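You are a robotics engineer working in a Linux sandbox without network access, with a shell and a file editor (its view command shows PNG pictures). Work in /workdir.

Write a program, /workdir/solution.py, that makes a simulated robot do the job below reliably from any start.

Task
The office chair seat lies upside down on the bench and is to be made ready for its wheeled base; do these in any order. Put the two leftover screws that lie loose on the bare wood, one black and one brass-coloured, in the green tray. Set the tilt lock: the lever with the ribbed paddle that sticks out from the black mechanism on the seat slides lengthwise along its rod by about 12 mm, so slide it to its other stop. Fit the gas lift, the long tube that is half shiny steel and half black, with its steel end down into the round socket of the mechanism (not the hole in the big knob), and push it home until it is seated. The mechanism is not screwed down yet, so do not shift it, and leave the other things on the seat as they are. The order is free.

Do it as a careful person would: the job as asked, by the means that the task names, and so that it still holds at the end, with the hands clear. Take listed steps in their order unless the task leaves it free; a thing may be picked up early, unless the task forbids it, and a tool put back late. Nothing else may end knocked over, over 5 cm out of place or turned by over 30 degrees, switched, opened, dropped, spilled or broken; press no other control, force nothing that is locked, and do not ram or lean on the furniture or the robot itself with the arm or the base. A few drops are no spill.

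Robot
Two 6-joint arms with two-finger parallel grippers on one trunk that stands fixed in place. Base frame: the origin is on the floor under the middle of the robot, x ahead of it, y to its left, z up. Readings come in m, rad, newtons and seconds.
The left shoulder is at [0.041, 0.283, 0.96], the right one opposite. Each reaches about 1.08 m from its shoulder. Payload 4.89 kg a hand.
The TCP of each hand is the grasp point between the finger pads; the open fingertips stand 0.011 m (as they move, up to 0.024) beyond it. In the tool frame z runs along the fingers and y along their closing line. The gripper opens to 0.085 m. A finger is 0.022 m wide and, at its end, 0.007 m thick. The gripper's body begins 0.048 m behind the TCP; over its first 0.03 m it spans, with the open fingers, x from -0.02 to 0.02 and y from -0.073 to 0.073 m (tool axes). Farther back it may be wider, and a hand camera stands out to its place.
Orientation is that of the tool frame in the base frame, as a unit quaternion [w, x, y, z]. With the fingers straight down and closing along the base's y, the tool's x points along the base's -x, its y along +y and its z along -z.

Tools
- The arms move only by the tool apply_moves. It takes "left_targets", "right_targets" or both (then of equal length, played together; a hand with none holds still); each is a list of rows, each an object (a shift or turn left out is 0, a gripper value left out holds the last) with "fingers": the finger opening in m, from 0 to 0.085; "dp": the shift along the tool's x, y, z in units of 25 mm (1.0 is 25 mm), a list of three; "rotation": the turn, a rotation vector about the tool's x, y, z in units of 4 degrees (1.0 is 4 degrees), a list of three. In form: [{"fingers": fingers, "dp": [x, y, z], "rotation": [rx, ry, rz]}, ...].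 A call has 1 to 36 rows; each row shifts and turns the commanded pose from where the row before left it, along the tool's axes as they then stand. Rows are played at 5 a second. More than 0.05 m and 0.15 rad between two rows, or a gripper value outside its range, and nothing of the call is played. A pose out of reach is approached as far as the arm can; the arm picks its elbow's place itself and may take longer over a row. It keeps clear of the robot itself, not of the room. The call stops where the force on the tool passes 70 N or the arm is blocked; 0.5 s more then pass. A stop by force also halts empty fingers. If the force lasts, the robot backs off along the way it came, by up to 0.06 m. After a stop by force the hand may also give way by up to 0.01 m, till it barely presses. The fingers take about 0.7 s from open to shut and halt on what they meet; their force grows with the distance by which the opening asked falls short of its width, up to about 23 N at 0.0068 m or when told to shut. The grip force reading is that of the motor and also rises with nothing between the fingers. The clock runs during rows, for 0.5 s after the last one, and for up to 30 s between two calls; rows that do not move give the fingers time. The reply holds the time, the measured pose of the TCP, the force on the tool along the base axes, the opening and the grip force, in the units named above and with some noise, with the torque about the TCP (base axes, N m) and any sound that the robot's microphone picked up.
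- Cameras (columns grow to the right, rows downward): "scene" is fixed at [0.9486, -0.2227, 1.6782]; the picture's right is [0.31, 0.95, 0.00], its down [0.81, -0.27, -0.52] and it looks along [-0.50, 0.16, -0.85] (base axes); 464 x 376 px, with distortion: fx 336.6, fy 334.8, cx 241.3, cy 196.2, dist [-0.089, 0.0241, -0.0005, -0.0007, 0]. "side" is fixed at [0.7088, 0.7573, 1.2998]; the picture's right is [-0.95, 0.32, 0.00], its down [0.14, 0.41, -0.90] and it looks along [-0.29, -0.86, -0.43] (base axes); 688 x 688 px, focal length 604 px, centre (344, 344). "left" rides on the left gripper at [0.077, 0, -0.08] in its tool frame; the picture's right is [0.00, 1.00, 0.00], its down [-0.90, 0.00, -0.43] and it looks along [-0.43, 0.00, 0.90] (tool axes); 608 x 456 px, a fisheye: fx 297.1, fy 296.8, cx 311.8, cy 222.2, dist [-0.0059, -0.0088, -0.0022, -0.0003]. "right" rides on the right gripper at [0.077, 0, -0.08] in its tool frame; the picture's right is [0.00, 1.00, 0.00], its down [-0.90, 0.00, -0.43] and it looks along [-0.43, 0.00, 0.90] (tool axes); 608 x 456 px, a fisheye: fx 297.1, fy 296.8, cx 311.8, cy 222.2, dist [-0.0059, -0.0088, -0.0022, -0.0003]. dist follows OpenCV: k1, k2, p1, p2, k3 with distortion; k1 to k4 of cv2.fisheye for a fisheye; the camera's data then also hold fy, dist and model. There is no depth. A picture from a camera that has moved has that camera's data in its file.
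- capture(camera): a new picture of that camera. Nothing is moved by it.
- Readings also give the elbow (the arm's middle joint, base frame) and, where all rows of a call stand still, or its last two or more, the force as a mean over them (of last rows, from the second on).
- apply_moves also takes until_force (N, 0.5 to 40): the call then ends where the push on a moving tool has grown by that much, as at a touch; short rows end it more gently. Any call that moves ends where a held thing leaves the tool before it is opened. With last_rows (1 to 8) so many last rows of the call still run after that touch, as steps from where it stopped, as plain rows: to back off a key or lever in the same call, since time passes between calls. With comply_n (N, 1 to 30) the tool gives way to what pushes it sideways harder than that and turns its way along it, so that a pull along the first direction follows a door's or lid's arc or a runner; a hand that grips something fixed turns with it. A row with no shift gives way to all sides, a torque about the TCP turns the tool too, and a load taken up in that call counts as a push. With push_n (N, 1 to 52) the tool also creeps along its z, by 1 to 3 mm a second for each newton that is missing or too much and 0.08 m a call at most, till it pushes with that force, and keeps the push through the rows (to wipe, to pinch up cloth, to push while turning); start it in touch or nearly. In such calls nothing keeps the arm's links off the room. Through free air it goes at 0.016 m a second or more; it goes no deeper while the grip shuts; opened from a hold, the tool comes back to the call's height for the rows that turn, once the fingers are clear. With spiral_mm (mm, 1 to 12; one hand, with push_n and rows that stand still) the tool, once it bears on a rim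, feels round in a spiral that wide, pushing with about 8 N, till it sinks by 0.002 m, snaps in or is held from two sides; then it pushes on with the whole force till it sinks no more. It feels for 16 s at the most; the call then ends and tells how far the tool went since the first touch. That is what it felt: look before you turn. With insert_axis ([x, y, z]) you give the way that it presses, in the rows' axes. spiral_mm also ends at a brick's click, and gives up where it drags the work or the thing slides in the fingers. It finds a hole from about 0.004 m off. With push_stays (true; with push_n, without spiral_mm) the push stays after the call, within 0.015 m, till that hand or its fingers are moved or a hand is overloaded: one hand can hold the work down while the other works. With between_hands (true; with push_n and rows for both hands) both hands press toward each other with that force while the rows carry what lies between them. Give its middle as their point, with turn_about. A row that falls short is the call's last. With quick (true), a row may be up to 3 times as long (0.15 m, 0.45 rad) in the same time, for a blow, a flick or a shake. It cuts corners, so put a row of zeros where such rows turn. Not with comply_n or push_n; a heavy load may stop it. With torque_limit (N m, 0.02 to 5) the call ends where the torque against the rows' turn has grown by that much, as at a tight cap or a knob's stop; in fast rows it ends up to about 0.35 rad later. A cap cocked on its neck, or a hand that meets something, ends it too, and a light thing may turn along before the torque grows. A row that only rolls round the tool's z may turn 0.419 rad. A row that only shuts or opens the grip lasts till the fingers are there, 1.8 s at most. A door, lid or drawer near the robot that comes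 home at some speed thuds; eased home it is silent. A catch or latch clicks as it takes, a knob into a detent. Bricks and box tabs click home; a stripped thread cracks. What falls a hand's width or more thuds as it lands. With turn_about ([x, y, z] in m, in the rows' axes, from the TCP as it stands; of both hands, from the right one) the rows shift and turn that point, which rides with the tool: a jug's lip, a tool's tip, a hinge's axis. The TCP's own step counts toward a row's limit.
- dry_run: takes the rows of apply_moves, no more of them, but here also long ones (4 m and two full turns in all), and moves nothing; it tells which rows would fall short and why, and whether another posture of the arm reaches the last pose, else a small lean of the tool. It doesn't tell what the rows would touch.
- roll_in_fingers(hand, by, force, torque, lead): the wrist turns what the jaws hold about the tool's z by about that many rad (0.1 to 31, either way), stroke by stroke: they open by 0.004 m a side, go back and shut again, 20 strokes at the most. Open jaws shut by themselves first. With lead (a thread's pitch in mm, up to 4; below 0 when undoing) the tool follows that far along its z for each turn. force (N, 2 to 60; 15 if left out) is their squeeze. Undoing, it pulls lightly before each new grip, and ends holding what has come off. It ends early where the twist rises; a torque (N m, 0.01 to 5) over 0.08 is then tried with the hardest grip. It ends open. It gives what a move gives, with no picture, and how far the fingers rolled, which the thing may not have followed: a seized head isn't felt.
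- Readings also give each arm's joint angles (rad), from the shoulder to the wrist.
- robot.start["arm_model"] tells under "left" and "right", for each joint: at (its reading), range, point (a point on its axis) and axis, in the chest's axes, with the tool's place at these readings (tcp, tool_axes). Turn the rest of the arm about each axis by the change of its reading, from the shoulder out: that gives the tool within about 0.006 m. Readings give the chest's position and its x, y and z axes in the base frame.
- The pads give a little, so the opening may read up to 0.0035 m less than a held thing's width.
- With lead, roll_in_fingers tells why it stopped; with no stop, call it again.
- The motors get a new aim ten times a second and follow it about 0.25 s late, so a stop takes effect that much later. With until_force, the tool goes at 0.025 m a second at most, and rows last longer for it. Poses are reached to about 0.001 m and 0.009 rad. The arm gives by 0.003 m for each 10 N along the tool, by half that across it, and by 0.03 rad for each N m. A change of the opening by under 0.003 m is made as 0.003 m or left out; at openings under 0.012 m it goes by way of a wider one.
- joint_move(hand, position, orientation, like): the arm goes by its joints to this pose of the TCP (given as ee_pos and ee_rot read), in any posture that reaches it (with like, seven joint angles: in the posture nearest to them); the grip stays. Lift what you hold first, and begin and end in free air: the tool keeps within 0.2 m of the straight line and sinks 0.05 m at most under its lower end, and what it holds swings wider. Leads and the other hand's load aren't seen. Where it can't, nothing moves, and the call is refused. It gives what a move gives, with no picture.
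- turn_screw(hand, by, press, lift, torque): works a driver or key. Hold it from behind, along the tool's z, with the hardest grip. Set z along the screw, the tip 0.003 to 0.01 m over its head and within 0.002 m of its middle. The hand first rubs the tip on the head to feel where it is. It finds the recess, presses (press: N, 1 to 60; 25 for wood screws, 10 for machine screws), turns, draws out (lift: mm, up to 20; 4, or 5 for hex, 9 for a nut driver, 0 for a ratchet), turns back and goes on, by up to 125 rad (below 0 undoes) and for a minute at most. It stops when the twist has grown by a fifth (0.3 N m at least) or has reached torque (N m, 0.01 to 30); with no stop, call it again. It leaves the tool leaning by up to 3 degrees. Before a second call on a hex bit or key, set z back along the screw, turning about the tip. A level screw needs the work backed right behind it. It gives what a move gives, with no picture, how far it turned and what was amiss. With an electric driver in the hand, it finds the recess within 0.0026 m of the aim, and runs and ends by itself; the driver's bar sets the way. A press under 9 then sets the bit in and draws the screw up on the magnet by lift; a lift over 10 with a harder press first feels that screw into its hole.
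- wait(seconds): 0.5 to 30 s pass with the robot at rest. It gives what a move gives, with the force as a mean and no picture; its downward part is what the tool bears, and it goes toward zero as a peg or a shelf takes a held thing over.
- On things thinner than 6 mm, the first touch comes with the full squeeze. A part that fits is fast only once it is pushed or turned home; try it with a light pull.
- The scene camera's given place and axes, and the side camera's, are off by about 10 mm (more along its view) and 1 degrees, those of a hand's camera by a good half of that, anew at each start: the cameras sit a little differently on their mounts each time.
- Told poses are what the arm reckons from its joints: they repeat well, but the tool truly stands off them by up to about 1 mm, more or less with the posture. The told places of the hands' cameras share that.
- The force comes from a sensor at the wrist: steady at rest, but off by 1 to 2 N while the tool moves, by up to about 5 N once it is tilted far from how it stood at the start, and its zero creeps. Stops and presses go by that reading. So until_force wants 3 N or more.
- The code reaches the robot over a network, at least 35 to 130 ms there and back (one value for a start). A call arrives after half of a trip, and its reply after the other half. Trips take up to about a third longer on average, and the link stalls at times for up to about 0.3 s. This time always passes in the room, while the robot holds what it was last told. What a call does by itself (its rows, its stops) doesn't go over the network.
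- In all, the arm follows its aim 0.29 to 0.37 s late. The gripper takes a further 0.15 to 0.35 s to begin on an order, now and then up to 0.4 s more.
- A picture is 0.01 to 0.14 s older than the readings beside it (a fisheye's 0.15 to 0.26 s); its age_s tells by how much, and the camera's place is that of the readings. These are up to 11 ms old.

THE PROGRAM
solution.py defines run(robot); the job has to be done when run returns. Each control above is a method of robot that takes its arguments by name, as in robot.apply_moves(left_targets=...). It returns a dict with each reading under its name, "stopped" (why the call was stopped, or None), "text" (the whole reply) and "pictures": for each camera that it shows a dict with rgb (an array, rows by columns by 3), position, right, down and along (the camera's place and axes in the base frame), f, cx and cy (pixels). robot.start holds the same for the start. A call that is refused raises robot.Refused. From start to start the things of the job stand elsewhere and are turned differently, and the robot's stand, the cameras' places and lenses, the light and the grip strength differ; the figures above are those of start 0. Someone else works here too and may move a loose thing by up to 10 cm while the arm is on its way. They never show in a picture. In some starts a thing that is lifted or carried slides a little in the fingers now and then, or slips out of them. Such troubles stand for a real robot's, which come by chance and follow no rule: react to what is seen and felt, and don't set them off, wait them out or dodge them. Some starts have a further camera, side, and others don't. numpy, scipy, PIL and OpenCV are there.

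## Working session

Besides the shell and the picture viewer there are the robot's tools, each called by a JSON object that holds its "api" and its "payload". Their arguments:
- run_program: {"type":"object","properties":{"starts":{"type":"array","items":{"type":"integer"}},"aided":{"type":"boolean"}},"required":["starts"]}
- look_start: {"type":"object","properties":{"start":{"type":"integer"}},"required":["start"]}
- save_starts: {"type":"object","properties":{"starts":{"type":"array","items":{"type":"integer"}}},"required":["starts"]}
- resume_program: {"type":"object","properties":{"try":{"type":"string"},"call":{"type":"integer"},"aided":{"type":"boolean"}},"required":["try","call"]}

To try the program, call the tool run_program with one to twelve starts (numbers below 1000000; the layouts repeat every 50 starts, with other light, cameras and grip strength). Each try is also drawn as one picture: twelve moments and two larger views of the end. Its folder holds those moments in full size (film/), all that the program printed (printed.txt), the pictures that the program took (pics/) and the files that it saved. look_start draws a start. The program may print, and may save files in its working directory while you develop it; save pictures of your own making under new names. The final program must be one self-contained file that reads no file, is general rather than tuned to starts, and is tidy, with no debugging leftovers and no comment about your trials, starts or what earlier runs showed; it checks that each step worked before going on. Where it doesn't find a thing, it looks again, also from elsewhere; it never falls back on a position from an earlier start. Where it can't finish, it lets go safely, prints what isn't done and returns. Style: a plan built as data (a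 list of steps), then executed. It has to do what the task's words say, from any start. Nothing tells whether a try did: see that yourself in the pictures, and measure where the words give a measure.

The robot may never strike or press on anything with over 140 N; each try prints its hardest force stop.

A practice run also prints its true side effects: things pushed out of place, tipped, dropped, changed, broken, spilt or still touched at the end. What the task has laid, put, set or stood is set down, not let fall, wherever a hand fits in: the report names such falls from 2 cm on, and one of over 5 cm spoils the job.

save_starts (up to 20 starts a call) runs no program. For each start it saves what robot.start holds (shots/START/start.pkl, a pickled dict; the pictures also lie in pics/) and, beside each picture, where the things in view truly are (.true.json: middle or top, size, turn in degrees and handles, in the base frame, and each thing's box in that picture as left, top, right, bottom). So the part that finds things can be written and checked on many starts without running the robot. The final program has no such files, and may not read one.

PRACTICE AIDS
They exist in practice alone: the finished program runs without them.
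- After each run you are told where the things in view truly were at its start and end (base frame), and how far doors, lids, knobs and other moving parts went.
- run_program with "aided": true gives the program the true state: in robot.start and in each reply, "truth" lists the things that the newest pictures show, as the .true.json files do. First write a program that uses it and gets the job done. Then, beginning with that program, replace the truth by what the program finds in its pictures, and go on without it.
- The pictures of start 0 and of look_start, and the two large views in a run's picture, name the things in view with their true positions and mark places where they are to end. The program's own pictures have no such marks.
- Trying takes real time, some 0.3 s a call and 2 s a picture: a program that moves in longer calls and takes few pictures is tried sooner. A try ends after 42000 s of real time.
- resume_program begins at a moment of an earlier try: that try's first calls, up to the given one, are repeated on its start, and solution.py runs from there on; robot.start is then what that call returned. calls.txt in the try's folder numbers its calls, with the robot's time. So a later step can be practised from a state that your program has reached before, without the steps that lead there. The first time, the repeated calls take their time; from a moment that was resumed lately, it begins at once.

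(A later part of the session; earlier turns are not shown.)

```bash
cd /workdir && sed -n 900,1321p solution.py
```

```text
            self.arms.feel(hand, UP * -0.009, 3, 0.001)
            self.arms.shift([hand], UP * 0.001)
        self.arms.grip([hand], 0.0)
        place, rot = self.arms.pose(hand)
        self.place.load = Load(hand, [(place, rot)], PICK_OPENING)
        if not EMPTY < self.arms.width(hand) < 0.016:
            raise Trouble(f"the fingers missed the {kind} screw")
        foot, length = at_height(screw.at, scene.bench), SCREW_LENGTH[kind]
        ends = [foot, foot + UP * length] if screw.upright else [foot + side * heading(yaw) * length / 2 for side in (-1, 1)]
        return hand, (np.array(ends) - place) @ rot

    def choose_release(self, kind, hand, ends):
        """The way to a pose just over the tray's floor, beside what is there; a standing screw is tilted so that it lies down."""
        scene = self.place.scene
        here = self.arms.pose(hand)
        room, points = scene.room(kind), np.vstack([hand_points(RELEASE_OPENING), ends])
        axis = heading(scene.tray.angle)
        spot = scene.tray.at + axis * (-0.02 if self.stowed and self.stowed[-1] @ axis > 0 else 0.02)
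        options = []
        for yaw, lean in itertools.product(range(-165, 166, 15), LEANS):
            rot = tool(yaw, lean)
            slant = np.degrees(np.arcsin(min(abs(unit(ends[1] - ends[0]) @ rot[2]), 1)))
            pose = at_height(spot - rot @ ends.mean(axis=0), scene.bench + TRAY_FLOOR + 0.004 - lowest(points, rot)), rot
            free = clearance(room, points, [pose])
            if free > 0.002:
                cost = abs(yaw - yaw_of(here[1])) / 200 + abs(lean) / 60 + slant / 100 + (slant > 65) - 150 * min(free, 0.014)
                options.append((cost, pose))
        for _, pose in sorted(options, key=lambda option: option[0])[:30]:
            path = carry_path(room, points, here, pose, scene.bench)
            if path and self.arms.can_follow(hand, path + [pose]):
                return path, pose
        raise Trouble("the hand does not fit into the tray")

    def lay_down(self, kind, hand, ends):
        scene = self.place.scene
        for _ in range(4):
            path, pose = self.choose_release(kind, hand, ends)
            self.place.carry(path)
            if self.arms.width(hand) < EMPTY:
                raise Trouble(f"the {kind} screw slipped out of the fingers")
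            tray = find_tray([self.place.look(hand)], around(scene.tray.at, 0.22), scene.bench)
            if np.linalg.norm(tray.at - scene.tray.at) < 0.008 and abs(wrap(tray.angle - scene.tray.angle, 180)) < 8:
                break
            if tray.score < 0.3:
                raise Trouble("the tray is no longer where it was")
            scene.tray = tray
        else:
            raise Trouble("the tray was not found twice at the same place")
        self.arms.feel(hand, pose[0] - self.arms.place(hand), 4, 0.003)
        if self.arms.place(hand)[2] - pose[0][2] > 0.016:
            raise Trouble("something is in the way to the tray's floor")
        self.arms.grip([hand], RELEASE_OPENING)
        self.place.load = None
        self.arms.go(hand, self.place.above(pose, HOVER_HEIGHT), stride=0.02)

    def lies_in_tray(self, kind, hand):
        """Look into the tray from two sides."""
        scene = self.place.scene
        self.place.park(other(hand))
        views = []
        for yaw in np.clip(yaw_of(self.arms.pose(hand)[1]), -50, 50) + np.array([0, 50]):
            pose = facing(at_height(scene.tray.at, scene.bench), 0.25, yaw, 5)
            path = self.place.way_to(hand, pose)[:-1] if np.linalg.norm(self.arms.place(hand) - pose[0]) > 0.12 else []
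            views.append(self.place.look(hand, *path, pose, opening=WIDE_OPEN))
        tray = find_tray(views, around(scene.tray.at, 0.2), scene.bench)
        screw = find_screw(views, around(tray.at, 0.09), scene.bench + TRAY_FLOOR, kind, 0.0007,
                           lambda points: beside(points, TRAY_SHAPE, tray.at, tray.angle) < -0.005, on_wood=False)
        if tray.score < 0.35 or screw.score < 0.45:
            return False
        scene.tray, scene.screws[kind] = tray, None
        self.stowed.append(screw.at - tray.at)
        return True


# ---------------------------------------------------------------- the job: gas lift and tilt lock

LIFT_WEIGHT, GRIP_ON_SLEEVE, GRIP_LEAN = 9.7, 0.022, 20
SLEEVE_OPENING, STEEL_OPENING = 0.07, 0.046
TIP_HOVER, BORE_DEPTH = 0.045, 0.031
SEAT_CROSSING = (-0.17, 0.24, -0.01)
PECKS = [0 * UP] + [0.0013 * heading(angle) for angle in (60, 240, 120, 300, 0, 180)]


class Fitting:
    """The left hand brings the gas lift by its sleeve and then holds the mechanism down through it; the right one does the rest."""

    def __init__(self, place):
        self.place = place
        self.arms = place.arms
        self.mechanism = None
        self.tip = self.axis = None
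        self.hemmed_in = False
        self.hanging = 0.0
        self.lever_start = None

    def on_mechanism(self, x, y, z):
        """A point given in the mechanism's axes, from the middle of the socket's rim."""
        return self.mechanism.at + turn(UP, self.mechanism.angle) @ [x, y, z]

    def tip_place(self):
        place, rot = self.arms.pose("left")
        return place + rot @ self.tip

    def depth(self):
        return self.mechanism.at[2] - self.tip_place()[2]

    def push(self):
        """How hard the left hand pushes the lift down, beyond letting it rest by its weight."""
        return self.arms.force("left")[2] - self.hanging - LIFT_WEIGHT

    def upright_pose(self, tip):
        """The left hand's pose that holds the lift plumb with its lower end at tip."""
        rot = tool(self.mechanism.angle - 31, GRIP_LEAN - 90)
        rot = Rotation.align_vectors([UP], [rot @ self.axis])[0].as_matrix() @ rot
        return tip - rot @ self.tip, rot

    def check_held(self):
        """See that the sleeve is in the fingers, and follow the lift if it has slid along in them; tells by how much."""
        if abs(self.arms.width("left") - 2 * SLEEVE_RADIUS) > 0.006:
            raise Trouble("the gas lift's sleeve is not in the fingers")
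        axis = self.arms.pose("left")[1] @ self.axis
        slid, score = find_shoulder(self.place.look("left"), self.tip_place() + axis * STEEL_LENGTH, axis)
        if score < 0.25:
            raise Trouble("the gas lift is not seen to be held near its middle")
        if abs(slid) > 0.005:
            self.tip = self.tip + self.axis * slid
            self.place.load.way_back[:] = [(place - rot @ self.axis * slid, rot) for place, rot in self.place.load.way_back]
        return slid

    def stand_in_socket(self):
        self.bring(self.pick())
        self.bring(self.way_over_seat(self.tip_place()))
        self.bring([self.upright_pose(self.on_mechanism(0, 0, TIP_HOVER))])
        for _ in range(3):
            self.line_up()
            if any(self.enter(offset) for offset in PECKS):
                self.place.load = None
                return
            self.arms.go("left", self.upright_pose(self.on_mechanism(0, 0, TIP_HOVER)), stride=0.01)
        raise Trouble("the gas lift does not enter the socket")

    @staticmethod
    def grasp_pose(lift):
        return lift.at + heading(lift.angle) * GRIP_ON_SLEEVE, tool(wrap(lift.angle), GRIP_LEAN)

    def ways_upright(self, lift, grasp):
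        """Paths that stand the lift up over the strip of bench that it lay on, first those from which a fall would end there."""
        axis, shares = heading(lift.angle), np.linspace(0.25, 1, 4)
        start = lift.at - axis * STEEL_LENGTH
        swing = yaw_of(self.upright_pose(start)[1]) - wrap(lift.angle)
        for advance, swung in itertools.product((0.06, 0.11, 0.16, 0.22, 0.3), (0 * shares, shares ** 2, shares)):
            rots = [turn(UP, swing * part) @ turn(heading(lift.angle - 90), 90 * share) @ grasp[1] for share, part in zip(shares, swung)]
            yield [(start + axis * advance * share - rot @ self.tip, rot) for share, rot in zip(shares, rots)]

    def way_over_seat(self, tip):
        """The path that takes the upright lift from tip low over the seat, to the side of the socket that is free of the knob."""
        edge = self.on_mechanism(*SEAT_CROSSING)
        return [self.upright_pose(point) for point in (at_height(tip, edge[2]), edge, self.on_mechanism(0, 0.12, TIP_HOVER))]

    def choose_way(self):
        """A way to stand the lift up, if the hand has room to take its sleeve and to follow one."""
        scene = self.place.scene
        room, hand, grasp = scene.room("lift"), hand_points(SLEEVE_OPENING), self.grasp_pose(scene.lift)
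        if self.hemmed_in or clearance(room, hand, [grasp]) < 0.001:
            return None
        self.axis = grasp[1].T @ heading(scene.lift.angle)
        self.tip = -self.axis * (STEEL_LENGTH + GRIP_ON_SLEEVE)
        core = self.tip + np.linspace(0, STEEL_LENGTH + SLEEVE_LENGTH, 30)[:, None] * self.axis
        for path in self.ways_upright(scene.lift, grasp):
            poses, onward = poses_along(path, 0.015, 0.1), self.way_over_seat(path[-1][0] + path[-1][1] @ self.tip)
            if (clearance(room, core, poses) > STEEL_RADIUS and clearance(room, hand, poses) > 0.003
                    and self.arms.can_follow("left", self.place.way_to("left", grasp) + [grasp] + path + onward)):
                return [(grasp[0] + UP * 0.01, grasp[1])] + path
        return None

    def choose_drag(self):
        """A free place to take the steel, as near the sleeve as may be, and a shift from there onto bare wood."""
        scene = self.place.scene
        lift, room, narrow, wide = scene.lift, scene.room("lift"), hand_points(STEEL_OPENING), hand_points(SLEEVE_OPENING)
        axis, side = heading(lift.angle), heading(lift.angle + 90)
        options = []
        for station, lean, across in itertools.product(np.arange(0.03, 0.18, 0.015), (0, -20), (0.06, -0.06, 0.09, -0.09)):
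            pose, moved = (lift.at - axis * station + UP * 0.009, tool(wrap(lift.angle), lean)), lift._replace(at=lift.at + side * across)
            free = clearance(room, narrow, [(pose[0] + side * part, pose[1]) for part in np.linspace(0, across, 5)])
            bare = scene.is_bare(moved.at + np.linspace(-STEEL_LENGTH, SLEEVE_LENGTH, 40)[:, None] * axis).mean()
            gained = min(clearance(room, wide, [self.grasp_pose(moved)]), 0.015)
            if free > 0.004 and bare > 0.8 and gained > 0.004:
                options.append((station + abs(across) - 5 * (min(free, 0.012) + gained) - bare, pose, side * across))
        for _, pose, shift in sorted(options, key=lambda option: option[0])[:10]:
            if self.arms.can_follow("left", self.place.way_to("left", pose) + [pose, (pose[0] + shift, pose[1])]):
                return pose, shift
        return None

    def take(self, pose, opening):
        """See from above that the lift still lies there, and shut the fingers on it at the pose."""
        scene = self.place.scene
        view = self.place.look("left", *self.place.way_to("left", self.grasp_pose(scene.lift)), opening=WIDE_OPEN)
        lift = find_lift([view], around(scene.lift.at, 0.3), scene.bench)
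        if lift.score < 0.35 or np.linalg.norm(lift.at - scene.lift.at) > 0.008 or abs(wrap(lift.angle - scene.lift.angle)) > 5:
            raise Trouble("the gas lift is no longer where it was")
        self.arms.go("left", self.place.above(pose, HOVER_HEIGHT - 0.005), opening=opening)
        if self.place.lower("left", pose, 0.1, 0.005) > 0.004:
            self.hemmed_in = opening == SLEEVE_OPENING
            raise Trouble("something is in the way to the gas lift")
        self.arms.grip(["left"], 0.0)
        self.place.load = Load("left", [pose], opening)

    def draw_clear(self):
        """Drag the lift by its steel, away from whatever leaves the hand no room."""
        self.hemmed_in = False
        drag = self.choose_drag()
        if not drag:
            raise Trouble("there is no room to take the gas lift")
        pose, shift = drag
        self.take(pose, STEEL_OPENING)
        if abs(self.arms.width("left") - 2 * STEEL_RADIUS) > 0.005:
            raise Trouble("the gas lift's steel is not in the fingers")
        self.arms.feel("left", shift, 15)
        self.place.load.way_back[:] = [self.arms.pose("left")]
        self.place.put_back()

    def pick(self):
        """Take the lift off the bench by its sleeve; gives the path that stands it up."""
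        for _ in range(3):
            scene = self.place.current_scene()
            if not (scene.lift and scene.mechanism):
                raise Trouble("the gas lift or the mechanism is not to be seen")
            self.mechanism = scene.mechanism
            self.place.park("right")
            path = self.choose_way()
            if path:
                self.take(self.grasp_pose(scene.lift), SLEEVE_OPENING)
                if abs(self.check_held()) > 0.012:
                    raise Trouble("the gas lift is not held where it was meant to be")
                return path
            self.draw_clear()
        raise Trouble("there is no room to stand the gas lift up")

    def bring(self, path):
        self.place.carry(path, swing=0.1)
        self.check_held()

    def socket_views(self):
        yaws = sorted(self.mechanism.angle + np.array([37, 86]), key=lambda yaw: abs(yaw - yaw_of(self.arms.pose("right")[1])))
        return [self.place.look("right", facing(self.on_mechanism(0, 0, 0.055), 0.24, yaw, -36), opening=WIDE_OPEN) for yaw in yaws]

    def sight_lift(self):
        """See the tube and the socket together from two sides, so that the camera's own errors drop out."""
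        views = self.socket_views()
        self.check_held()
        tip, axis, score = find_tube(views, self.tip_place())
        rims = [find_socket(view, self.mechanism.at) for view in views]
        if score < 0.15 or min(rim.score for rim in rims) < 0.25:
            raise Trouble("the gas lift's end and the socket are not to be seen together")
        sides = np.array([np.cross(UP, view.place - rim.at) for view, rim in zip(views, rims)] + [UP])
        socket = np.linalg.solve(sides, [side @ rim.at for side, rim in zip(sides, rims + rims[:1])])
        place, rot = self.arms.pose("left")
        self.mechanism, self.tip, self.axis = self.mechanism._replace(at=socket), rot.T @ (tip - place), rot.T @ axis

    def line_up(self):
        for _ in range(4):
            self.sight_lift()
            off = np.linalg.norm((self.tip_place() - self.mechanism.at)[:2])
            lean = np.linalg.norm((self.arms.pose("left")[1] @ self.axis)[:2])
            if off < 0.005 and lean < 0.02:
                break
            self.arms.go("left", self.upright_pose(self.on_mechanism(0, 0, TIP_HOVER)), stride=0.01, swing=0.04)
        self.arms.go("left", self.upright_pose(self.on_mechanism(0, 0, 0.004)), stride=0.008, swing=0.04)
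        self.hanging = self.arms.force("left")[2]

    def enter(self, offset):
        """Lower the lift that much off the socket's middle; tells whether it went down the bore."""
        for _ in range(4):
            miss = self.mechanism.at + offset - self.tip_place()
            if np.linalg.norm(miss[:2]) < 0.0003 and abs(miss[2]) < 0.005:
                break
            self.arms.shift(["left"], miss, 0.004)
        self.arms.feel("left", UP * -(BORE_DEPTH + 0.035), 4, 0.002)
        self.check_held()
        if self.depth() > 0.02:
            return True
        self.arms.shift(["left"], UP * self.depth(), 0.004)
        return False

    def press(self, force, most=0.016):
        """Bring the left hand's push on the lift to that force."""
        gone = 0.0
        for _ in range(12):
            step = np.clip((force - self.push()) / 2500, -0.003, 0.003)
            if abs(force - self.push()) < 1.5 or abs(gone + step) > most:
                break
            self.arms.shift(["left"], UP * -step)
            gone += step

    def push_home(self):
        """With the lift resting in the bore, the right hand takes the steel and both push until it snaps in."""
        self.press(2)
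        rot = tool(self.mechanism.angle + 86, -60)
        steel = self.on_mechanism(0, 0, 0.097)
        before = steel - rot[:, 2] * 0.08, rot
        self.arms.go("right", before, opening=0.055)
        self.arms.go("right", (steel, rot), stride=0.015)
        unloaded = self.arms.force("right")
        self.arms.snapped = False
        self.arms.grip(["right"], 0.0)
        if abs(self.arms.width("right") - 2 * STEEL_RADIUS) < 0.005:
            for _ in range(16):
                if self.arms.snapped or self.push() + (self.arms.force("right") - unloaded)[2] > 46:
                    break
                self.arms.shift(HANDS, UP * -0.001)
        self.arms.grip(["right"], 0.055)
        self.arms.go("right", before, stride=0.02)
        self.press(0)
        self.press(-LIFT_WEIGHT - 5, most=0.011)
        fast = self.push() < -LIFT_WEIGHT - 3
        self.press(0)
        if not fast:
            raise Trouble("the gas lift is not fast in the socket")

    def rod_pose(self, hub, rod_bearing):
        """The right hand's pose on the rod next to the hub, leaning away from the paddle."""
        axis = heading(rod_bearing)
        rot = turn(axis, -18) @ tool(rod_bearing)
        return hub + axis * 0.02 - rot[:, 2] * 0.008, rot

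    def sight_lever(self):
        """The lever, and how far it stands from the middle of its travel toward the mechanism."""
        halfway = self.on_mechanism(*HUB_HALFWAY)
        place, rot = self.rod_pose(halfway, self.mechanism.angle + 88)
        lever = find_lever(self.place.look("right", (place - rot[:, 2] * 0.1, rot), opening=0.06), self.mechanism)
        if lever.score < 0.1:
            raise Trouble("the lever is not to be seen")
        return lever, (lever.at - halfway) @ heading(self.mechanism.angle + 90)

    def slide_lever(self):
        lever, before = self.sight_lever()
        if self.lever_start is None:
            self.lever_start = before
        sign = -np.sign(self.lever_start)
        way, left_to_go = sign * heading(self.mechanism.angle + 90), LEVER_TRAVEL - sign * (before - self.lever_start)
        self.press(15)
        place, rot = self.rod_pose(lever.at, lever.angle)
        self.arms.go("right", (place - rot[:, 2] * 0.04, rot), opening=0.036)
        self.arms.feel("right", rot[:, 2] * 0.04, 4)
        unloaded = self.arms.force("right")
        self.arms.grip(["right"], 0.0)
        gripped = self.arms.place("right")
        for _ in range(24 if abs(self.arms.width("right") - 2 * ROD_RADIUS) < 0.004 else 0):
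            self.arms.shift(["right"], way * 0.001)
            gone, force = (self.arms.place("right") - gripped) @ way, (unloaded - self.arms.force("right")) @ way
            if force > (6 if gone > left_to_go - 0.002 else 18):
                break
        self.arms.grip(["right"], 0.036)
        self.press(0)
        if sign * (self.sight_lever()[1] - self.lever_start) < LEVER_TRAVEL - 0.002:
            raise Trouble("the lever has not reached its other stop")

    def back_off(self):
        """Draw the right hand back if it is at the mechanism, and ease the left hand's push."""
        place, rot = self.arms.pose("right")
        if self.arms.width("right") < 0.035:
            self.arms.grip(["right"], self.arms.width("right") + 0.028)
        if self.arms.width("right") < WIDE_OPEN - 0.01:
            self.arms.travel({"right": [(place - rot[:, 2] * 0.08, rot)]}, stride=0.02)
        self.ease()

    def ease(self):
        if self.arms.width("left") < WIDE_OPEN - 0.01:
            self.press(0)

    def let_go(self):
        """Take the left hand off the lift, and see that the lift stays plumb."""
        self.ease()
        self.arms.grip(["left"], WIDE_OPEN)
        place, rot = self.arms.pose("left")
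        away = np.linalg.norm((place - self.mechanism.at)[:2])
        self.arms.go("left", (place - rot[:, 2] * (0.14 - away), rot), stride=0.02)
        _, axis, score = find_tube(self.socket_views(), self.mechanism.at)
        if score < 0.15 or np.linalg.norm(axis[:2]) > np.radians(2.5):
            raise Trouble("the gas lift is not seen to stand plumb")


# ---------------------------------------------------------------- the plan

Step = namedtuple("Step", "what do recover tries after", defaults=[None])


def make_plan(place):
    screws, fitting = Screws(place), Fitting(place)
    standing = "stand the gas lift in the socket"
    return [
        Step("put the black screw in the tray", partial(screws.stow, "black"), place.put_back, 6),
        Step("put the brass screw in the tray", partial(screws.stow, "brass"), place.put_back, 6),
        Step(standing, fitting.stand_in_socket, place.put_back, 7),
        Step("push the gas lift home", fitting.push_home, fitting.back_off, 4, after=standing),
        Step("slide the tilt lock", fitting.slide_lever, fitting.back_off, 3, after=standing),
        Step("let go of the gas lift", fitting.let_go, fitting.back_off, 2, after=standing),
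        Step("take the right hand away", partial(place.park, "right"), place.arms.rest, 2),
        Step("take the left hand away", partial(place.park, "left"), place.arms.rest, 2),
    ]


def carry_out(step, mishaps):
    """Try the step until its own checks pass; tells whether they did."""
    for _ in range(step.tries):
        try:
            step.do()
            return True
        except mishaps as mishap:
            print(f"{step.what}: {mishap}")
            with suppress(*mishaps):
                step.recover()
    return False


def run(robot):
    mishaps = (Trouble, robot.Refused, ValueError, IndexError, cv2.error)
    undone = []
    for step in make_plan(Workplace(robot)):
        if step.after in undone or not carry_out(step, mishaps):
            undone.append(step.what)
    print("not done: " + "; ".join(undone) if undone else "all done")
```

{"api": "run_program", "payload": {"starts": [35,36,37,38,39,40,41,42,43,44,45,46]}}

```text
start 35: the program ran to its end; ended at 450 s after 221 calls; force stops 0; side effects: spare screw was pushed out of place; picture: runs/040_start35/film.png
truly, at the start (base frame, m): extra long blackened cross-head screw middle [0.465, -0.035, 0.754], turned -90.0 degrees; green parts tray middle [0.375, -0.144, 0.762], turned 121.0 degrees; brass-coloured cross-head screw middle [0.368, -0.001, 0.764], turned 15.0 degrees; tilt housing middle [0.832, -0.053, 0.856], turned to -0.0 degrees (shut 0.0, open 14.0); scrap of clear wrapping film middle [0.616, -0.225, 0.83], its own corners [[0.596, -0.188, 0.825], [0.586, -0.256, 0.825], [0.635, -0.259, 0.825], [0.644, -0.2, 0.825]], 87% lying open; cross-head screw middle [0.665, -0.265, 0.815], turned -90.0 degrees; gas lift middle [0.535, 0.266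, 0.775], turned 90.0 degrees; black screwdriver middle [0.693, -0.17, 0.838], turned -147.0 degrees; gas lift sleeve middle [0.679, 0.266, 0.775], turned to 0.0 degrees (shut 0.0, open 360.0); cross-head screw middle [0.758, 0.14, 0.815], turned -90.0 degrees; long cross-head screw middle [0.706, -0.008, 0.829], turned -37.0 degrees; cross-head screw middle [0.704, -0.031, 0.829], turned -62.0 degrees; tilt tension knob middle [0.79, -0.046, 0.911], turned to 360.0 degrees (shut 0.0, open 1080.0); height lever middle [0.874, -0.265, 0.87], turned to -0.0 degrees (shut 0.0, open 25.0); cross-head screw middle [0.715, -0.037, 0.829], turned -77.0 degrees; cross-head screw middle [0.809, 0.063, 0.829], turned 62.0 degrees
truly, at the end (base frame, m): extra long blackened cross-head screw middle [0.364, -0.128, 0.758], turned -65.0 degrees; green parts tray middle [0.375, -0.144, 0.762], turned 121.0 degrees; brass-coloured cross-head screw middle [0.38, -0.162, 0.758], turned 80.0 degrees; tilt housing middle [0.832, -0.053, 0.856], turned to -0.0 degrees (shut 0.0, open 14.0); gas lift middle [0.534, 0.535, 0.775], turned 102.0 degrees; cross-head screw middle [0.563, 0.599, 0.758], turned 177.0 degrees; cross-head screw middle [0.542, 0.633, 0.759], turned 138.0 degrees; cross-head screw middle [0.572, 0.614, 0.759], turned -1.0 degrees; red screw tray middle [0.563, 0.64, 0.762], turned -87.0 degrees; cross-head screw middle [0.556, 0.654, 0.759], turned 95.0 degrees; cross-head screw middle [0.574, 0.643, 0.759], turned 158.0 degrees; cross-head screw middle [0.547, 0.669, 0.759], turned 111.0 degrees; gas lift sleeve middle [0.675, 0.564, 0.775], turned to 0.0 degrees (shut 0.0, open 360.0); driver bit middle [0.68, 0.632, 0.77], turned to 0.0 degrees (shut 0.0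, open 360.0); screw-in key middle [0.689, 0.701, 0.791], slid to -0.0 (shut 0.0, open 0.003); washer middle [0.563, 0.757, 0.755], turned -90.0 degrees
truly, parts that move: tilt housing turns from 0 (shut) to 14 (open) degrees: -0 at the start, -0 to -0 on the way, -0 at the end; gas lift sleeve turns from 0 (shut) to 360 (open) degrees: 0 at the start, 0 to 0 on the way, 0 at the end; tilt tension knob turns from 0 (shut) to 1080 (open) degrees: 360 at the start, 360 to 360 on the way, 360 at the end; height lever turns from 0 (shut) to 25 (open) degrees: -0 at the start, -0 to -0 on the way, -0 at the end; left front armrest thread slides from 0 (shut) to 0 (open) mm: -0 at the start, -0 to -0 on the way, -0 at the end; gas lift release pin slides from 0 (shut) to 7 (open) mm: -0 at the start, -0 to -0 on the way, -0 at the end; right bench drawer slides from 0 (shut) to 330 (open) mm: 0 at the start, 0 to 0 on the way, 0 at the end; tilt lock slide of the height lever slides from 0 (shut) to 12 (open) mm: 0 at the start, 0 to 0 on the way, 0 at the end
put the black screw in the tray: the right hand did not get to [ 0.365 -0.126  0.812] (stopped in row 8 (right hand): the held thing left the tool; the commanded pose is now the measured one)
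stand the gas lift in the socket: the left hand did not get to [0.497 0.263 1.   ] (stopped in row 17 (left hand): the held thing left the tool; the commanded pose is now the measured one)
stand the gas lift in the socket: the gas lift or the mechanism is not to be seen
stand the gas lift in the socket: the gas lift or the mechanism is not to be seen
stand the gas lift in the socket: the gas lift or the mechanism is not to be seen
stand the gas lift in the socket: the gas lift or the mechanism is not to be seen
stand the gas lift in the socket: the gas lift or the mechanism is not to be seen
stand the gas lift in the socket: the gas lift or the mechanism is not to be seen
not done: stand the gas lift in the socket; push the gas lift home; slide the tilt lock; let go of the gas lift

start 36: the program ran to its end; ended at 268 s after 147 calls; force stops 0; side effects: none; picture: runs/040_start36/film.png
truly, at the start (base frame, m): extra long blackened cross-head screw middle [0.465, 0.015, 0.754], turned -90.0 degrees; green parts tray middle [0.34, -0.051, 0.762], turned -125.0 degrees; brass-coloured cross-head screw middle [0.493, 0.145, 0.764], turned -17.0 degrees; tilt housing middle [0.832, -0.003, 0.856], turned to -0.0 degrees (shut 0.0, open 14.0); gas lift sleeve middle [0.679, 0.316, 0.775], turned to 0.0 degrees (shut 0.0, open 360.0); scrap of clear wrapping film middle [0.616, -0.175, 0.83], its own corners [[0.596, -0.138, 0.825], [0.586, -0.207, 0.825], [0.635, -0.209, 0.825], [0.644, -0.151, 0.825]], 87% lying open; cross-head screw middle [0.758, 0.19, 0.815], turned -90.0 degrees; left front armrest thread middle [0.625, 0.2, 0.79], slid to -0.0 (shut 0.0, open 0.0); gas lift middle [0.535, 0.316, 0.775], turned 90.0 degrees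; cross-head screw middle [0.665, -0.215, 0.815], turned -90.0 degrees; black screwdriver middle [0.693, -0.12, 0.838], turned -147.0 degrees; cross-head screw middle [0.809, 0.113, 0.829], turned 62.0 degrees; cotton rag middle [0.85, 0.461, 0.756], its own corners [[0.765, 0.489, 0.753], [0.766, 0.487, 0.759], [0.924, 0.506, 0.759], [0.922, 0.509, 0.753]], 54% lying open; cross-head screw middle [0.804, 0.092, 0.829], turned 18.0 degrees; cross-head screw middle [0.823, 0.09, 0.829], turned -11.0 degrees; long cross-head screw middle [0.706, 0.042, 0.829], turned -37.0 degrees
truly, at the end (base frame, m): extra long blackened cross-head screw middle [0.351, -0.037, 0.758], turned -93.0 degrees; green parts tray middle [0.34, -0.051, 0.762], turned -125.0 degrees; brass-coloured cross-head screw middle [0.337, -0.069, 0.758], turned -82.0 degrees; tilt lock slide of the height lever middle [0.893, 0.051, 0.861], slid to 0.012 (shut 0.0, open 0.012); tilt housing middle [0.831, -0.003, 0.856], turned to -0.0 degrees (shut 0.0, open 14.0); cross-head screw middle [0.574, 0.624, 0.758], turned 174.0 degrees; cross-head screw middle [0.563, 0.65, 0.758], turned -82.0 degrees; cross-head screw middle [0.601, 0.627, 0.758], turned -54.0 degrees; cross-head screw middle [0.568, 0.674, 0.758], turned -126.0 degrees; red screw tray middle [0.58, 0.66, 0.762], turned -90.0 degrees; cross-head screw middle [0.592, 0.668, 0.758], turned 140.0 degrees; cross-head screw middle [0.563, 0.692, 0.758], turned -114.0 degrees; driver bit middle [0.69, 0.662, 0.77], turned to 0.0 degrees (shut 0.0, open 360.0); screw-in key middle [0.69, 0.732, 0.791], slid to -0.0 (shut 0.0, open 0.003); screw-out key middle [0.69, 0.758, 0.791], slid to -0.0 (shut 0.0, open 0.003)
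truly, parts that move: tilt housing turns from 0 (shut) to 14 (open) degrees: -0 at the start, -0 to -0 on the way, -0 at the end; gas lift sleeve turns from 0 (shut) to 360 (open) degrees: 0 at the start, 0 to 0.4 on the way, 0.4 at the end; left front armrest thread slides from 0 (shut) to 0 (open) mm: -0 at the start, -0 to -0 on the way, -0 at the end; tilt tension knob turns from 0 (shut) to 1080 (open) degrees: 360 at the start, 360 to 360 on the way, 360 at the end; height lever turns from 0 (shut) to 25 (open) degrees: -0 at the start, -0 to -0 on the way, -0 at the end; right rear armrest thread slides from 0 (shut) to 0 (open) mm: -0 at the start, -0 to -0 on the way, -0 at the end; gas lift release pin slides from 0 (shut) to 7 (open) mm: -0 at the start, -0 to -0 on the way, -0 at the end; right bench drawer slides from 0 (shut) to 330 (open) mm: 0 at the start, 0 to 0 on the way, 0 at the end
all done

start 37: the program ran to its end; ended at 286 s after 151 calls; force stops 0; side effects: none; picture: runs/040_start37/film.png
truly, at the start (base frame, m): extra long blackened cross-head screw middle [0.515, -0.085, 0.754], turned -90.0 degrees; green parts tray middle [0.388, -0.233, 0.762], turned 87.0 degrees; brass-coloured cross-head screw middle [0.301, -0.049, 0.764], turned 104.0 degrees; tilt housing middle [0.882, -0.103, 0.856], turned to -0.0 degrees (shut 0.0, open 14.0); gas lift middle [0.585, 0.216, 0.775], turned 90.0 degrees; scrap of clear wrapping film middle [0.666, -0.275, 0.83], its own corners [[0.646, -0.238, 0.825], [0.636, -0.306, 0.825], [0.685, -0.309, 0.825], [0.694, -0.25, 0.825]], 87% lying open; gas lift release pin middle [0.436, 0.216, 0.775], slid to -0.0 (shut 0.0, open 0.007); gas lift sleeve middle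 [0.729, 0.216, 0.775], turned to 0.0 degrees (shut 0.0, open 360.0); cross-head screw middle [0.715, -0.315, 0.815], turned -90.0 degrees; cross-head screw middle [0.808, 0.09, 0.815], turned -90.0 degrees; long cross-head screw middle [0.756, -0.058, 0.829], turned -37.0 degrees; black screwdriver middle [0.743, -0.22, 0.838], turned -147.0 degrees; cross-head screw middle [0.754, -0.081, 0.829], turned -62.0 degrees; cross-head screw middle [0.765, -0.087, 0.829], turned -77.0 degrees; cross-head screw middle [0.859, 0.013, 0.829], turned 62.0 degrees; cross-head screw middle [0.854, -0.008, 0.829], turned 18.0 degrees
truly, at the end (base frame, m): extra long blackened cross-head screw middle [0.389, -0.214, 0.758], turned -93.0 degrees; green parts tray middle [0.388, -0.233, 0.762], turned 87.0 degrees; brass-coloured cross-head screw middle [0.386, -0.228, 0.759], turned 133.0 degrees; tilt lock slide of the height lever middle [0.942, -0.046, 0.861], slid to 0.012 (shut 0.0, open 0.012); tilt housing middle [0.881, -0.101, 0.856], turned to -0.0 degrees (shut 0.0, open 14.0); cross-head screw middle [0.613, 0.55, 0.758], turned -82.0 degrees; cross-head screw middle [0.623, 0.525, 0.758], turned 174.0 degrees; cross-head screw middle [0.618, 0.574, 0.758], turned -126.0 degrees; cross-head screw middle [0.613, 0.592, 0.758], turned -114.0 degrees; red screw tray middle [0.63, 0.56, 0.762], turned -90.0 degrees; cross-head screw middle [0.642, 0.569, 0.758], turned 140.0 degrees; cross-head screw middle [0.651, 0.527, 0.758], turned -54.0 degrees; scrap of clear wrapping film middle [0.666, -0.274, 0.83], its own corners [[0.646, -0.237, 0.825], [0.636, -0.306, 0.825], [0.685, -0.309, 0.825], [0.694, -0.25, 0.825]], 87% lying open; blue washer tray middle [0.63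, 0.72, 0.762], turned -90.0 degrees; screw-in key middle [0.74, 0.632, 0.791], slid to -0.0 (shut 0.0, open 0.003); driver bit middle [0.74, 0.563, 0.77], turned to 0.0 degrees (shut 0.0, open 360.0)
truly, parts that move: tilt housing turns from 0 (shut) to 14 (open) degrees: -0 at the start, -0 to -0 on the way, -0 at the end; gas lift release pin slides from 0 (shut) to 7 (open) mm: -0 at the start, -0 to -0 on the way, -0 at the end; gas lift sleeve turns from 0 (shut) to 360 (open) degrees: 0 at the start, -0.1 to 0.1 on the way, 0.1 at the end; tilt tension knob turns from 0 (shut) to 1080 (open) degrees: 360 at the start, 360 to 360 on the way, 360 at the end; height lever turns from 0 (shut) to 25 (open) degrees: -0 at the start, -0 to -0 on the way, -0 at the end; tilt lock slide of the height lever slides from 0 (shut) to 12 (open) mm: 0 at the start, 0 to 12 on the way, 12 at the end; front right plate thread slides from 0 (shut) to 0 (open) mm: -0 at the start, -0 to -0 on the way, -0 at the end; left front armrest thread slides from 0 (shut) to 0 (open) mm: -0 at the start, -0 to -0 on the way, -0 at the end
all done

start 38: the program ran to its end; ended at 332 s after 178 calls; force stops 0; side effects: none; picture: runs/040_start38/film.png
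truly, at the start (base frame, m): extra long blackened cross-head screw middle [0.465, -0.085, 0.754], turned -90.0 degrees; green parts tray middle [0.316, -0.22, 0.762], turned 160.0 degrees; brass-coloured cross-head screw middle [0.53, -0.024, 0.764], turned 119.0 degrees; tilt housing middle [0.832, -0.103, 0.856], turned to -0.0 degrees (shut 0.0, open 14.0); scrap of clear wrapping film middle [0.616, -0.275, 0.83], its own corners [[0.596, -0.238, 0.825], [0.586, -0.307, 0.825], [0.635, -0.309, 0.825], [0.644, -0.251, 0.825]], 87% lying open; cross-head screw middle [0.665, -0.315, 0.815], turned -90.0 degrees; gas lift middle [0.535, 0.216, 0.775], turned 90.0 degrees; black screwdriver middle [0.693, -0.22, 0.838], turned -147.0 degrees; cross-head screw middle [0.799, -0.324, 0.815], turned -90.0 degrees; gas lift sleeve middle [0.679, 0.216, 0.775], turned to 0.0 degrees (shut 0.0, open 360.0); gas lift release pin middle [0.386, 0.216, 0.775], slid to -0.0 (shut 0.0, open 0.007); cross-head screw middle [0.758, 0.09, 0.815], turned -90.0 degrees; height lever middle [0.874, -0.315, 0.87], turned to -0.0 degrees (shut 0.0, open 25.0); long cross-head screw middle [0.706, -0.058, 0.829], turned -37.0 degrees; tilt tension knob middle [0.79, -0.097, 0.911], turned to 360.0 degrees (shut 0.0, open 1080.0); cross-head screw middle [0.704, -0.081, 0.829], turned -62.0 degrees
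truly, at the end (base frame, m): extra long blackened cross-head screw middle [0.299, -0.214, 0.758], turned -78.0 degrees; green parts tray middle [0.316, -0.22, 0.762], turned 160.0 degrees; brass-coloured cross-head screw middle [0.339, -0.236, 0.758], turned -146.0 degrees; tilt lock slide of the height lever middle [0.892, -0.049, 0.861], slid to 0.012 (shut 0.0, open 0.012); tilt housing middle [0.831, -0.103, 0.856], turned to -0.0 degrees (shut 0.0, open 14.0); cross-head screw middle [0.563, 0.55, 0.758], turned -82.0 degrees; cross-head screw middle [0.574, 0.524, 0.758], turned 174.0 degrees; cross-head screw middle [0.568, 0.574, 0.758], turned -126.0 degrees; cross-head screw middle [0.563, 0.592, 0.758], turned -114.0 degrees; red screw tray middle [0.58, 0.56, 0.762], turned -90.0 degrees; cross-head screw middle [0.592, 0.568, 0.758], turned 140.0 degrees; cross-head screw middle [0.601, 0.527, 0.758], turned -54.0 degrees; scrap of clear wrapping film middle [0.615, -0.275, 0.83], its own corners [[0.596, -0.238, 0.825], [0.586, -0.307, 0.825], [0.635, -0.309, 0.825], [0.644, -0.251, 0.825]], 87% lying open; screw-in key middle [0.69, 0.632, 0.791], slid to -0.0 (shut 0.0, open 0.003); driver bit middle [0.69, 0.562, 0.77], turned to 0.0 degrees (shut 0.0, open 360.0); cordless screwdriver middle [0.69, 0.675, 0.77], turned 180.0 degrees
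truly, parts that move: tilt housing turns from 0 (shut) to 14 (open) degrees: -0 at the start, -0 to -0 on the way, -0 at the end; gas lift sleeve turns from 0 (shut) to 360 (open) degrees: 0 at the start, 0 to 0.2 on the way, 0.2 at the end; gas lift release pin slides from 0 (shut) to 7 (open) mm: -0 at the start, -0 to -0 on the way, -0 at the end; height lever turns from 0 (shut) to 25 (open) degrees: -0 at the start, -0 to -0 on the way, -0 at the end; tilt tension knob turns from 0 (shut) to 1080 (open) degrees: 360 at the start, 360 to 360 on the way, 360 at the end; left front armrest thread slides from 0 (shut) to 0 (open) mm: -0 at the start, -0 to -0 on the way, -0 at the end; tilt lock slide of the height lever slides from 0 (shut) to 12 (open) mm: 0 at the start, 0 to 12 on the way, 12 at the end; right bench drawer slides from 0 (shut) to 330 (open) mm: 0 at the start, 0 to 0 on the way, 0 at the end
stand the gas lift in the socket: the left hand did not get to [0.448 0.213 1.   ] (stopped in row 6 (left hand): the held thing left the tool; the commanded pose is now the measured one)
all done

start 39: the program ran to its end; ended at 557 s after 280 calls; force stops 0; side effects: none; picture: runs/040_start39/film.png
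truly, at the start (base frame, m): extra long blackened cross-head screw middle [0.415, -0.035, 0.754], turned -90.0 degrees; green parts tray middle [0.417, -0.161, 0.762], turned 165.0 degrees; brass-coloured cross-head screw middle [0.596, 0.211, 0.764], turned -161.0 degrees; tilt housing middle [0.782, -0.053, 0.856], turned to -0.0 degrees (shut 0.0, open 14.0); scrap of clear wrapping film middle [0.566, -0.225, 0.83], its own corners [[0.546, -0.188, 0.825], [0.536, -0.257, 0.825], [0.585, -0.259, 0.825], [0.594, -0.201, 0.825]], 87% lying open; black screwdriver middle [0.643, -0.17, 0.838], turned -147.0 degrees; cross-head screw middle [0.615, -0.265, 0.815], turned -90.0 degrees; cross-head screw middle [0.708, 0.14, 0.815], turned -90.0 degrees; tilt tension knob middle [0.74, -0.047, 0.911], turned to 360.0 degrees (shut 0.0, open 1080.0); gas lift sleeve middle [0.629, 0.266, 0.775], turned to 0.0 degrees (shut 0.0, open 360.0); long cross-head screw middle [0.656, -0.008, 0.829], turned -37.0 degrees; sliding end of the gas lift middle [0.68, 0.266, 0.775], slid to 0.0005 (shut 0.0, open 0.085); gas lift middle [0.485, 0.266, 0.775], turned 90.0 degrees; cross-head screw middle [0.759, 0.063, 0.829], turned 62.0 degrees; cross-head screw middle [0.754, 0.042, 0.829], turned 18.0 degrees; washer middle [0.669, -0.049, 0.826], turned -90.0 degrees
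truly, at the end (base frame, m): extra long blackened cross-head screw middle [0.397, -0.097, 0.754], turned -127.0 degrees; green parts tray middle [0.417, -0.161, 0.762], turned 166.0 degrees; brass-coloured cross-head screw middle [0.399, -0.149, 0.759], turned 179.0 degrees; tilt lock slide of the height lever middle [0.843, 0.002, 0.861], slid to 0.012 (shut 0.0, open 0.012); tilt housing middle [0.781, -0.053, 0.856], turned to -0.0 degrees (shut 0.0, open 14.0); red screw tray middle [0.53, 0.61, 0.762], turned -90.0 degrees; cross-head screw middle [0.615, -0.265, 0.815], turned -90.0 degrees; scrap of clear wrapping film middle [0.566, -0.225, 0.83], its own corners [[0.546, -0.188, 0.825], [0.536, -0.257, 0.825], [0.585, -0.26, 0.825], [0.594, -0.201, 0.825]], 86% lying open
truly, parts that move: tilt housing turns from 0 (shut) to 14 (open) degrees: -0 at the start, -0 to -0 on the way, -0 at the end; tilt tension knob turns from 0 (shut) to 1080 (open) degrees: 360 at the start, 360 to 360 on the way, 360 at the end; gas lift sleeve turns from 0 (shut) to 360 (open) degrees: 0 at the start, -0.1 to 0 on the way, -0.1 at the end; sliding end of the gas lift slides from 0 (shut) to 85 (open) mm: 0.5 at the start, 0.4 to 1.1 on the way, 1 at the end; left front armrest thread slides from 0 (shut) to 0 (open) mm: -0 at the start, -0 to -0 on the way, -0 at the end; height lever turns from 0 (shut) to 25 (open) degrees: -0 at the start, -0 to -0 on the way, -0 at the end; tilt lock slide of the height lever slides from 0 (shut) to 12 (open) mm: 0 at the start, 0 to 12 on the way, 12 at the end; right rear armrest thread slides from 0 (shut) to 0 (open) mm: -0 at the start, -0 to -0 on the way, -0 at the end
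put the black screw in the tray: the right hand did not get to [ 0.398 -0.156  0.812] (stopped in row 9 (right hand): the held thing left the tool; the commanded pose is now the measured one)
put the black screw in the tray: the black screw is no longer where it was
put the black screw in the tray: the black screw is not to be seen in the tray
put the black screw in the tray: the black screw is not to be seen in the tray
put the black screw in the tray: the black screw is no longer where it was
put the black screw in the tray: the black screw is not to be seen in the tray
not done: put the black screw in the tray

start 40: the program ran to its end; ended at 282 s after 144 calls; force stops 0; side effects: none; picture: runs/040_start40/film.png
truly, at the start (base frame, m): extra long blackened cross-head screw middle [0.465, -0.035, 0.754], turned -90.0 degrees; green parts tray middle [0.395, -0.199, 0.762], turned 93.0 degrees; brass-coloured cross-head screw middle [0.339, 0.191, 0.764], turned 122.0 degrees; tilt housing middle [0.832, -0.053, 0.856], turned to -0.0 degrees (shut 0.0, open 14.0); scrap of clear wrapping film middle [0.616, -0.225, 0.83], its own corners [[0.596, -0.188, 0.825], [0.586, -0.257, 0.825], [0.635, -0.259, 0.825], [0.644, -0.201, 0.825]], 87% lying open; cross-head screw middle [0.665, -0.265, 0.815], turned -90.0 degrees; cross-head screw middle [0.758, 0.14, 0.815], turned -90.0 degrees; gas lift middle [0.535, 0.266, 0.775], turned 90.0 degrees; gas lift sleeve middle [0.679, 0.266, 0.775], turned to 0.0 degrees (shut 0.0, open 360.0); black screwdriver middle [0.693, -0.17, 0.838], turned -147.0 degrees; sliding end of the gas lift middle [0.73, 0.266, 0.775], slid to 0.0005 (shut 0.0, open 0.085); long cross-head screw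 middle [0.706, -0.008, 0.829], turned -37.0 degrees; cross-head screw middle [0.809, 0.063, 0.829], turned 62.0 degrees; tilt tension knob middle [0.79, -0.047, 0.911], turned to 360.0 degrees (shut 0.0, open 1080.0); cross-head screw middle [0.804, 0.042, 0.829], turned 18.0 degrees; cross-head screw middle [0.704, -0.031, 0.829], turned -62.0 degrees
truly, at the end (base frame, m): extra long blackened cross-head screw middle [0.393, -0.179, 0.758], turned -93.0 degrees; green parts tray middle [0.395, -0.199, 0.762], turned 93.0 degrees; brass-coloured cross-head screw middle [0.404, -0.221, 0.759], turned 100.0 degrees; tilt lock slide of the height lever middle [0.893, 0.001, 0.861], slid to 0.012 (shut 0.0, open 0.012); tilt housing middle [0.831, -0.053, 0.856], turned to -0.0 degrees (shut 0.0, open 14.0); cross-head screw middle [0.563, 0.6, 0.758], turned -82.0 degrees; cross-head screw middle [0.568, 0.624, 0.758], turned -126.0 degrees; red screw tray middle [0.58, 0.61, 0.762], turned -90.0 degrees; cross-head screw middle [0.563, 0.642, 0.758], turned -114.0 degrees; cross-head screw middle [0.592, 0.618, 0.758], turned 140.0 degrees; driver bit middle [0.69, 0.612, 0.77], turned to 0.0 degrees (shut 0.0, open 360.0); screw-in key middle [0.69, 0.682, 0.791], slid to -0.0 (shut 0.0, open 0.003); screw-out key middle [0.69, 0.708, 0.791], slid to -0.0 (shut 0.0, open 0.003); scrap of clear wrapping film middle [0.615, -0.225, 0.83], its own corners [[0.596, -0.188, 0.825], [0.585, -0.257, 0.825], [0.635, -0.26, 0.825], [0.644, -0.201, 0.825]], 87% lying open; cross-head screw middle [0.665, -0.265, 0.815], turned -90.0 degrees; blue washer tray middle [0.58, 0.77, 0.762], turned -90.0 degrees
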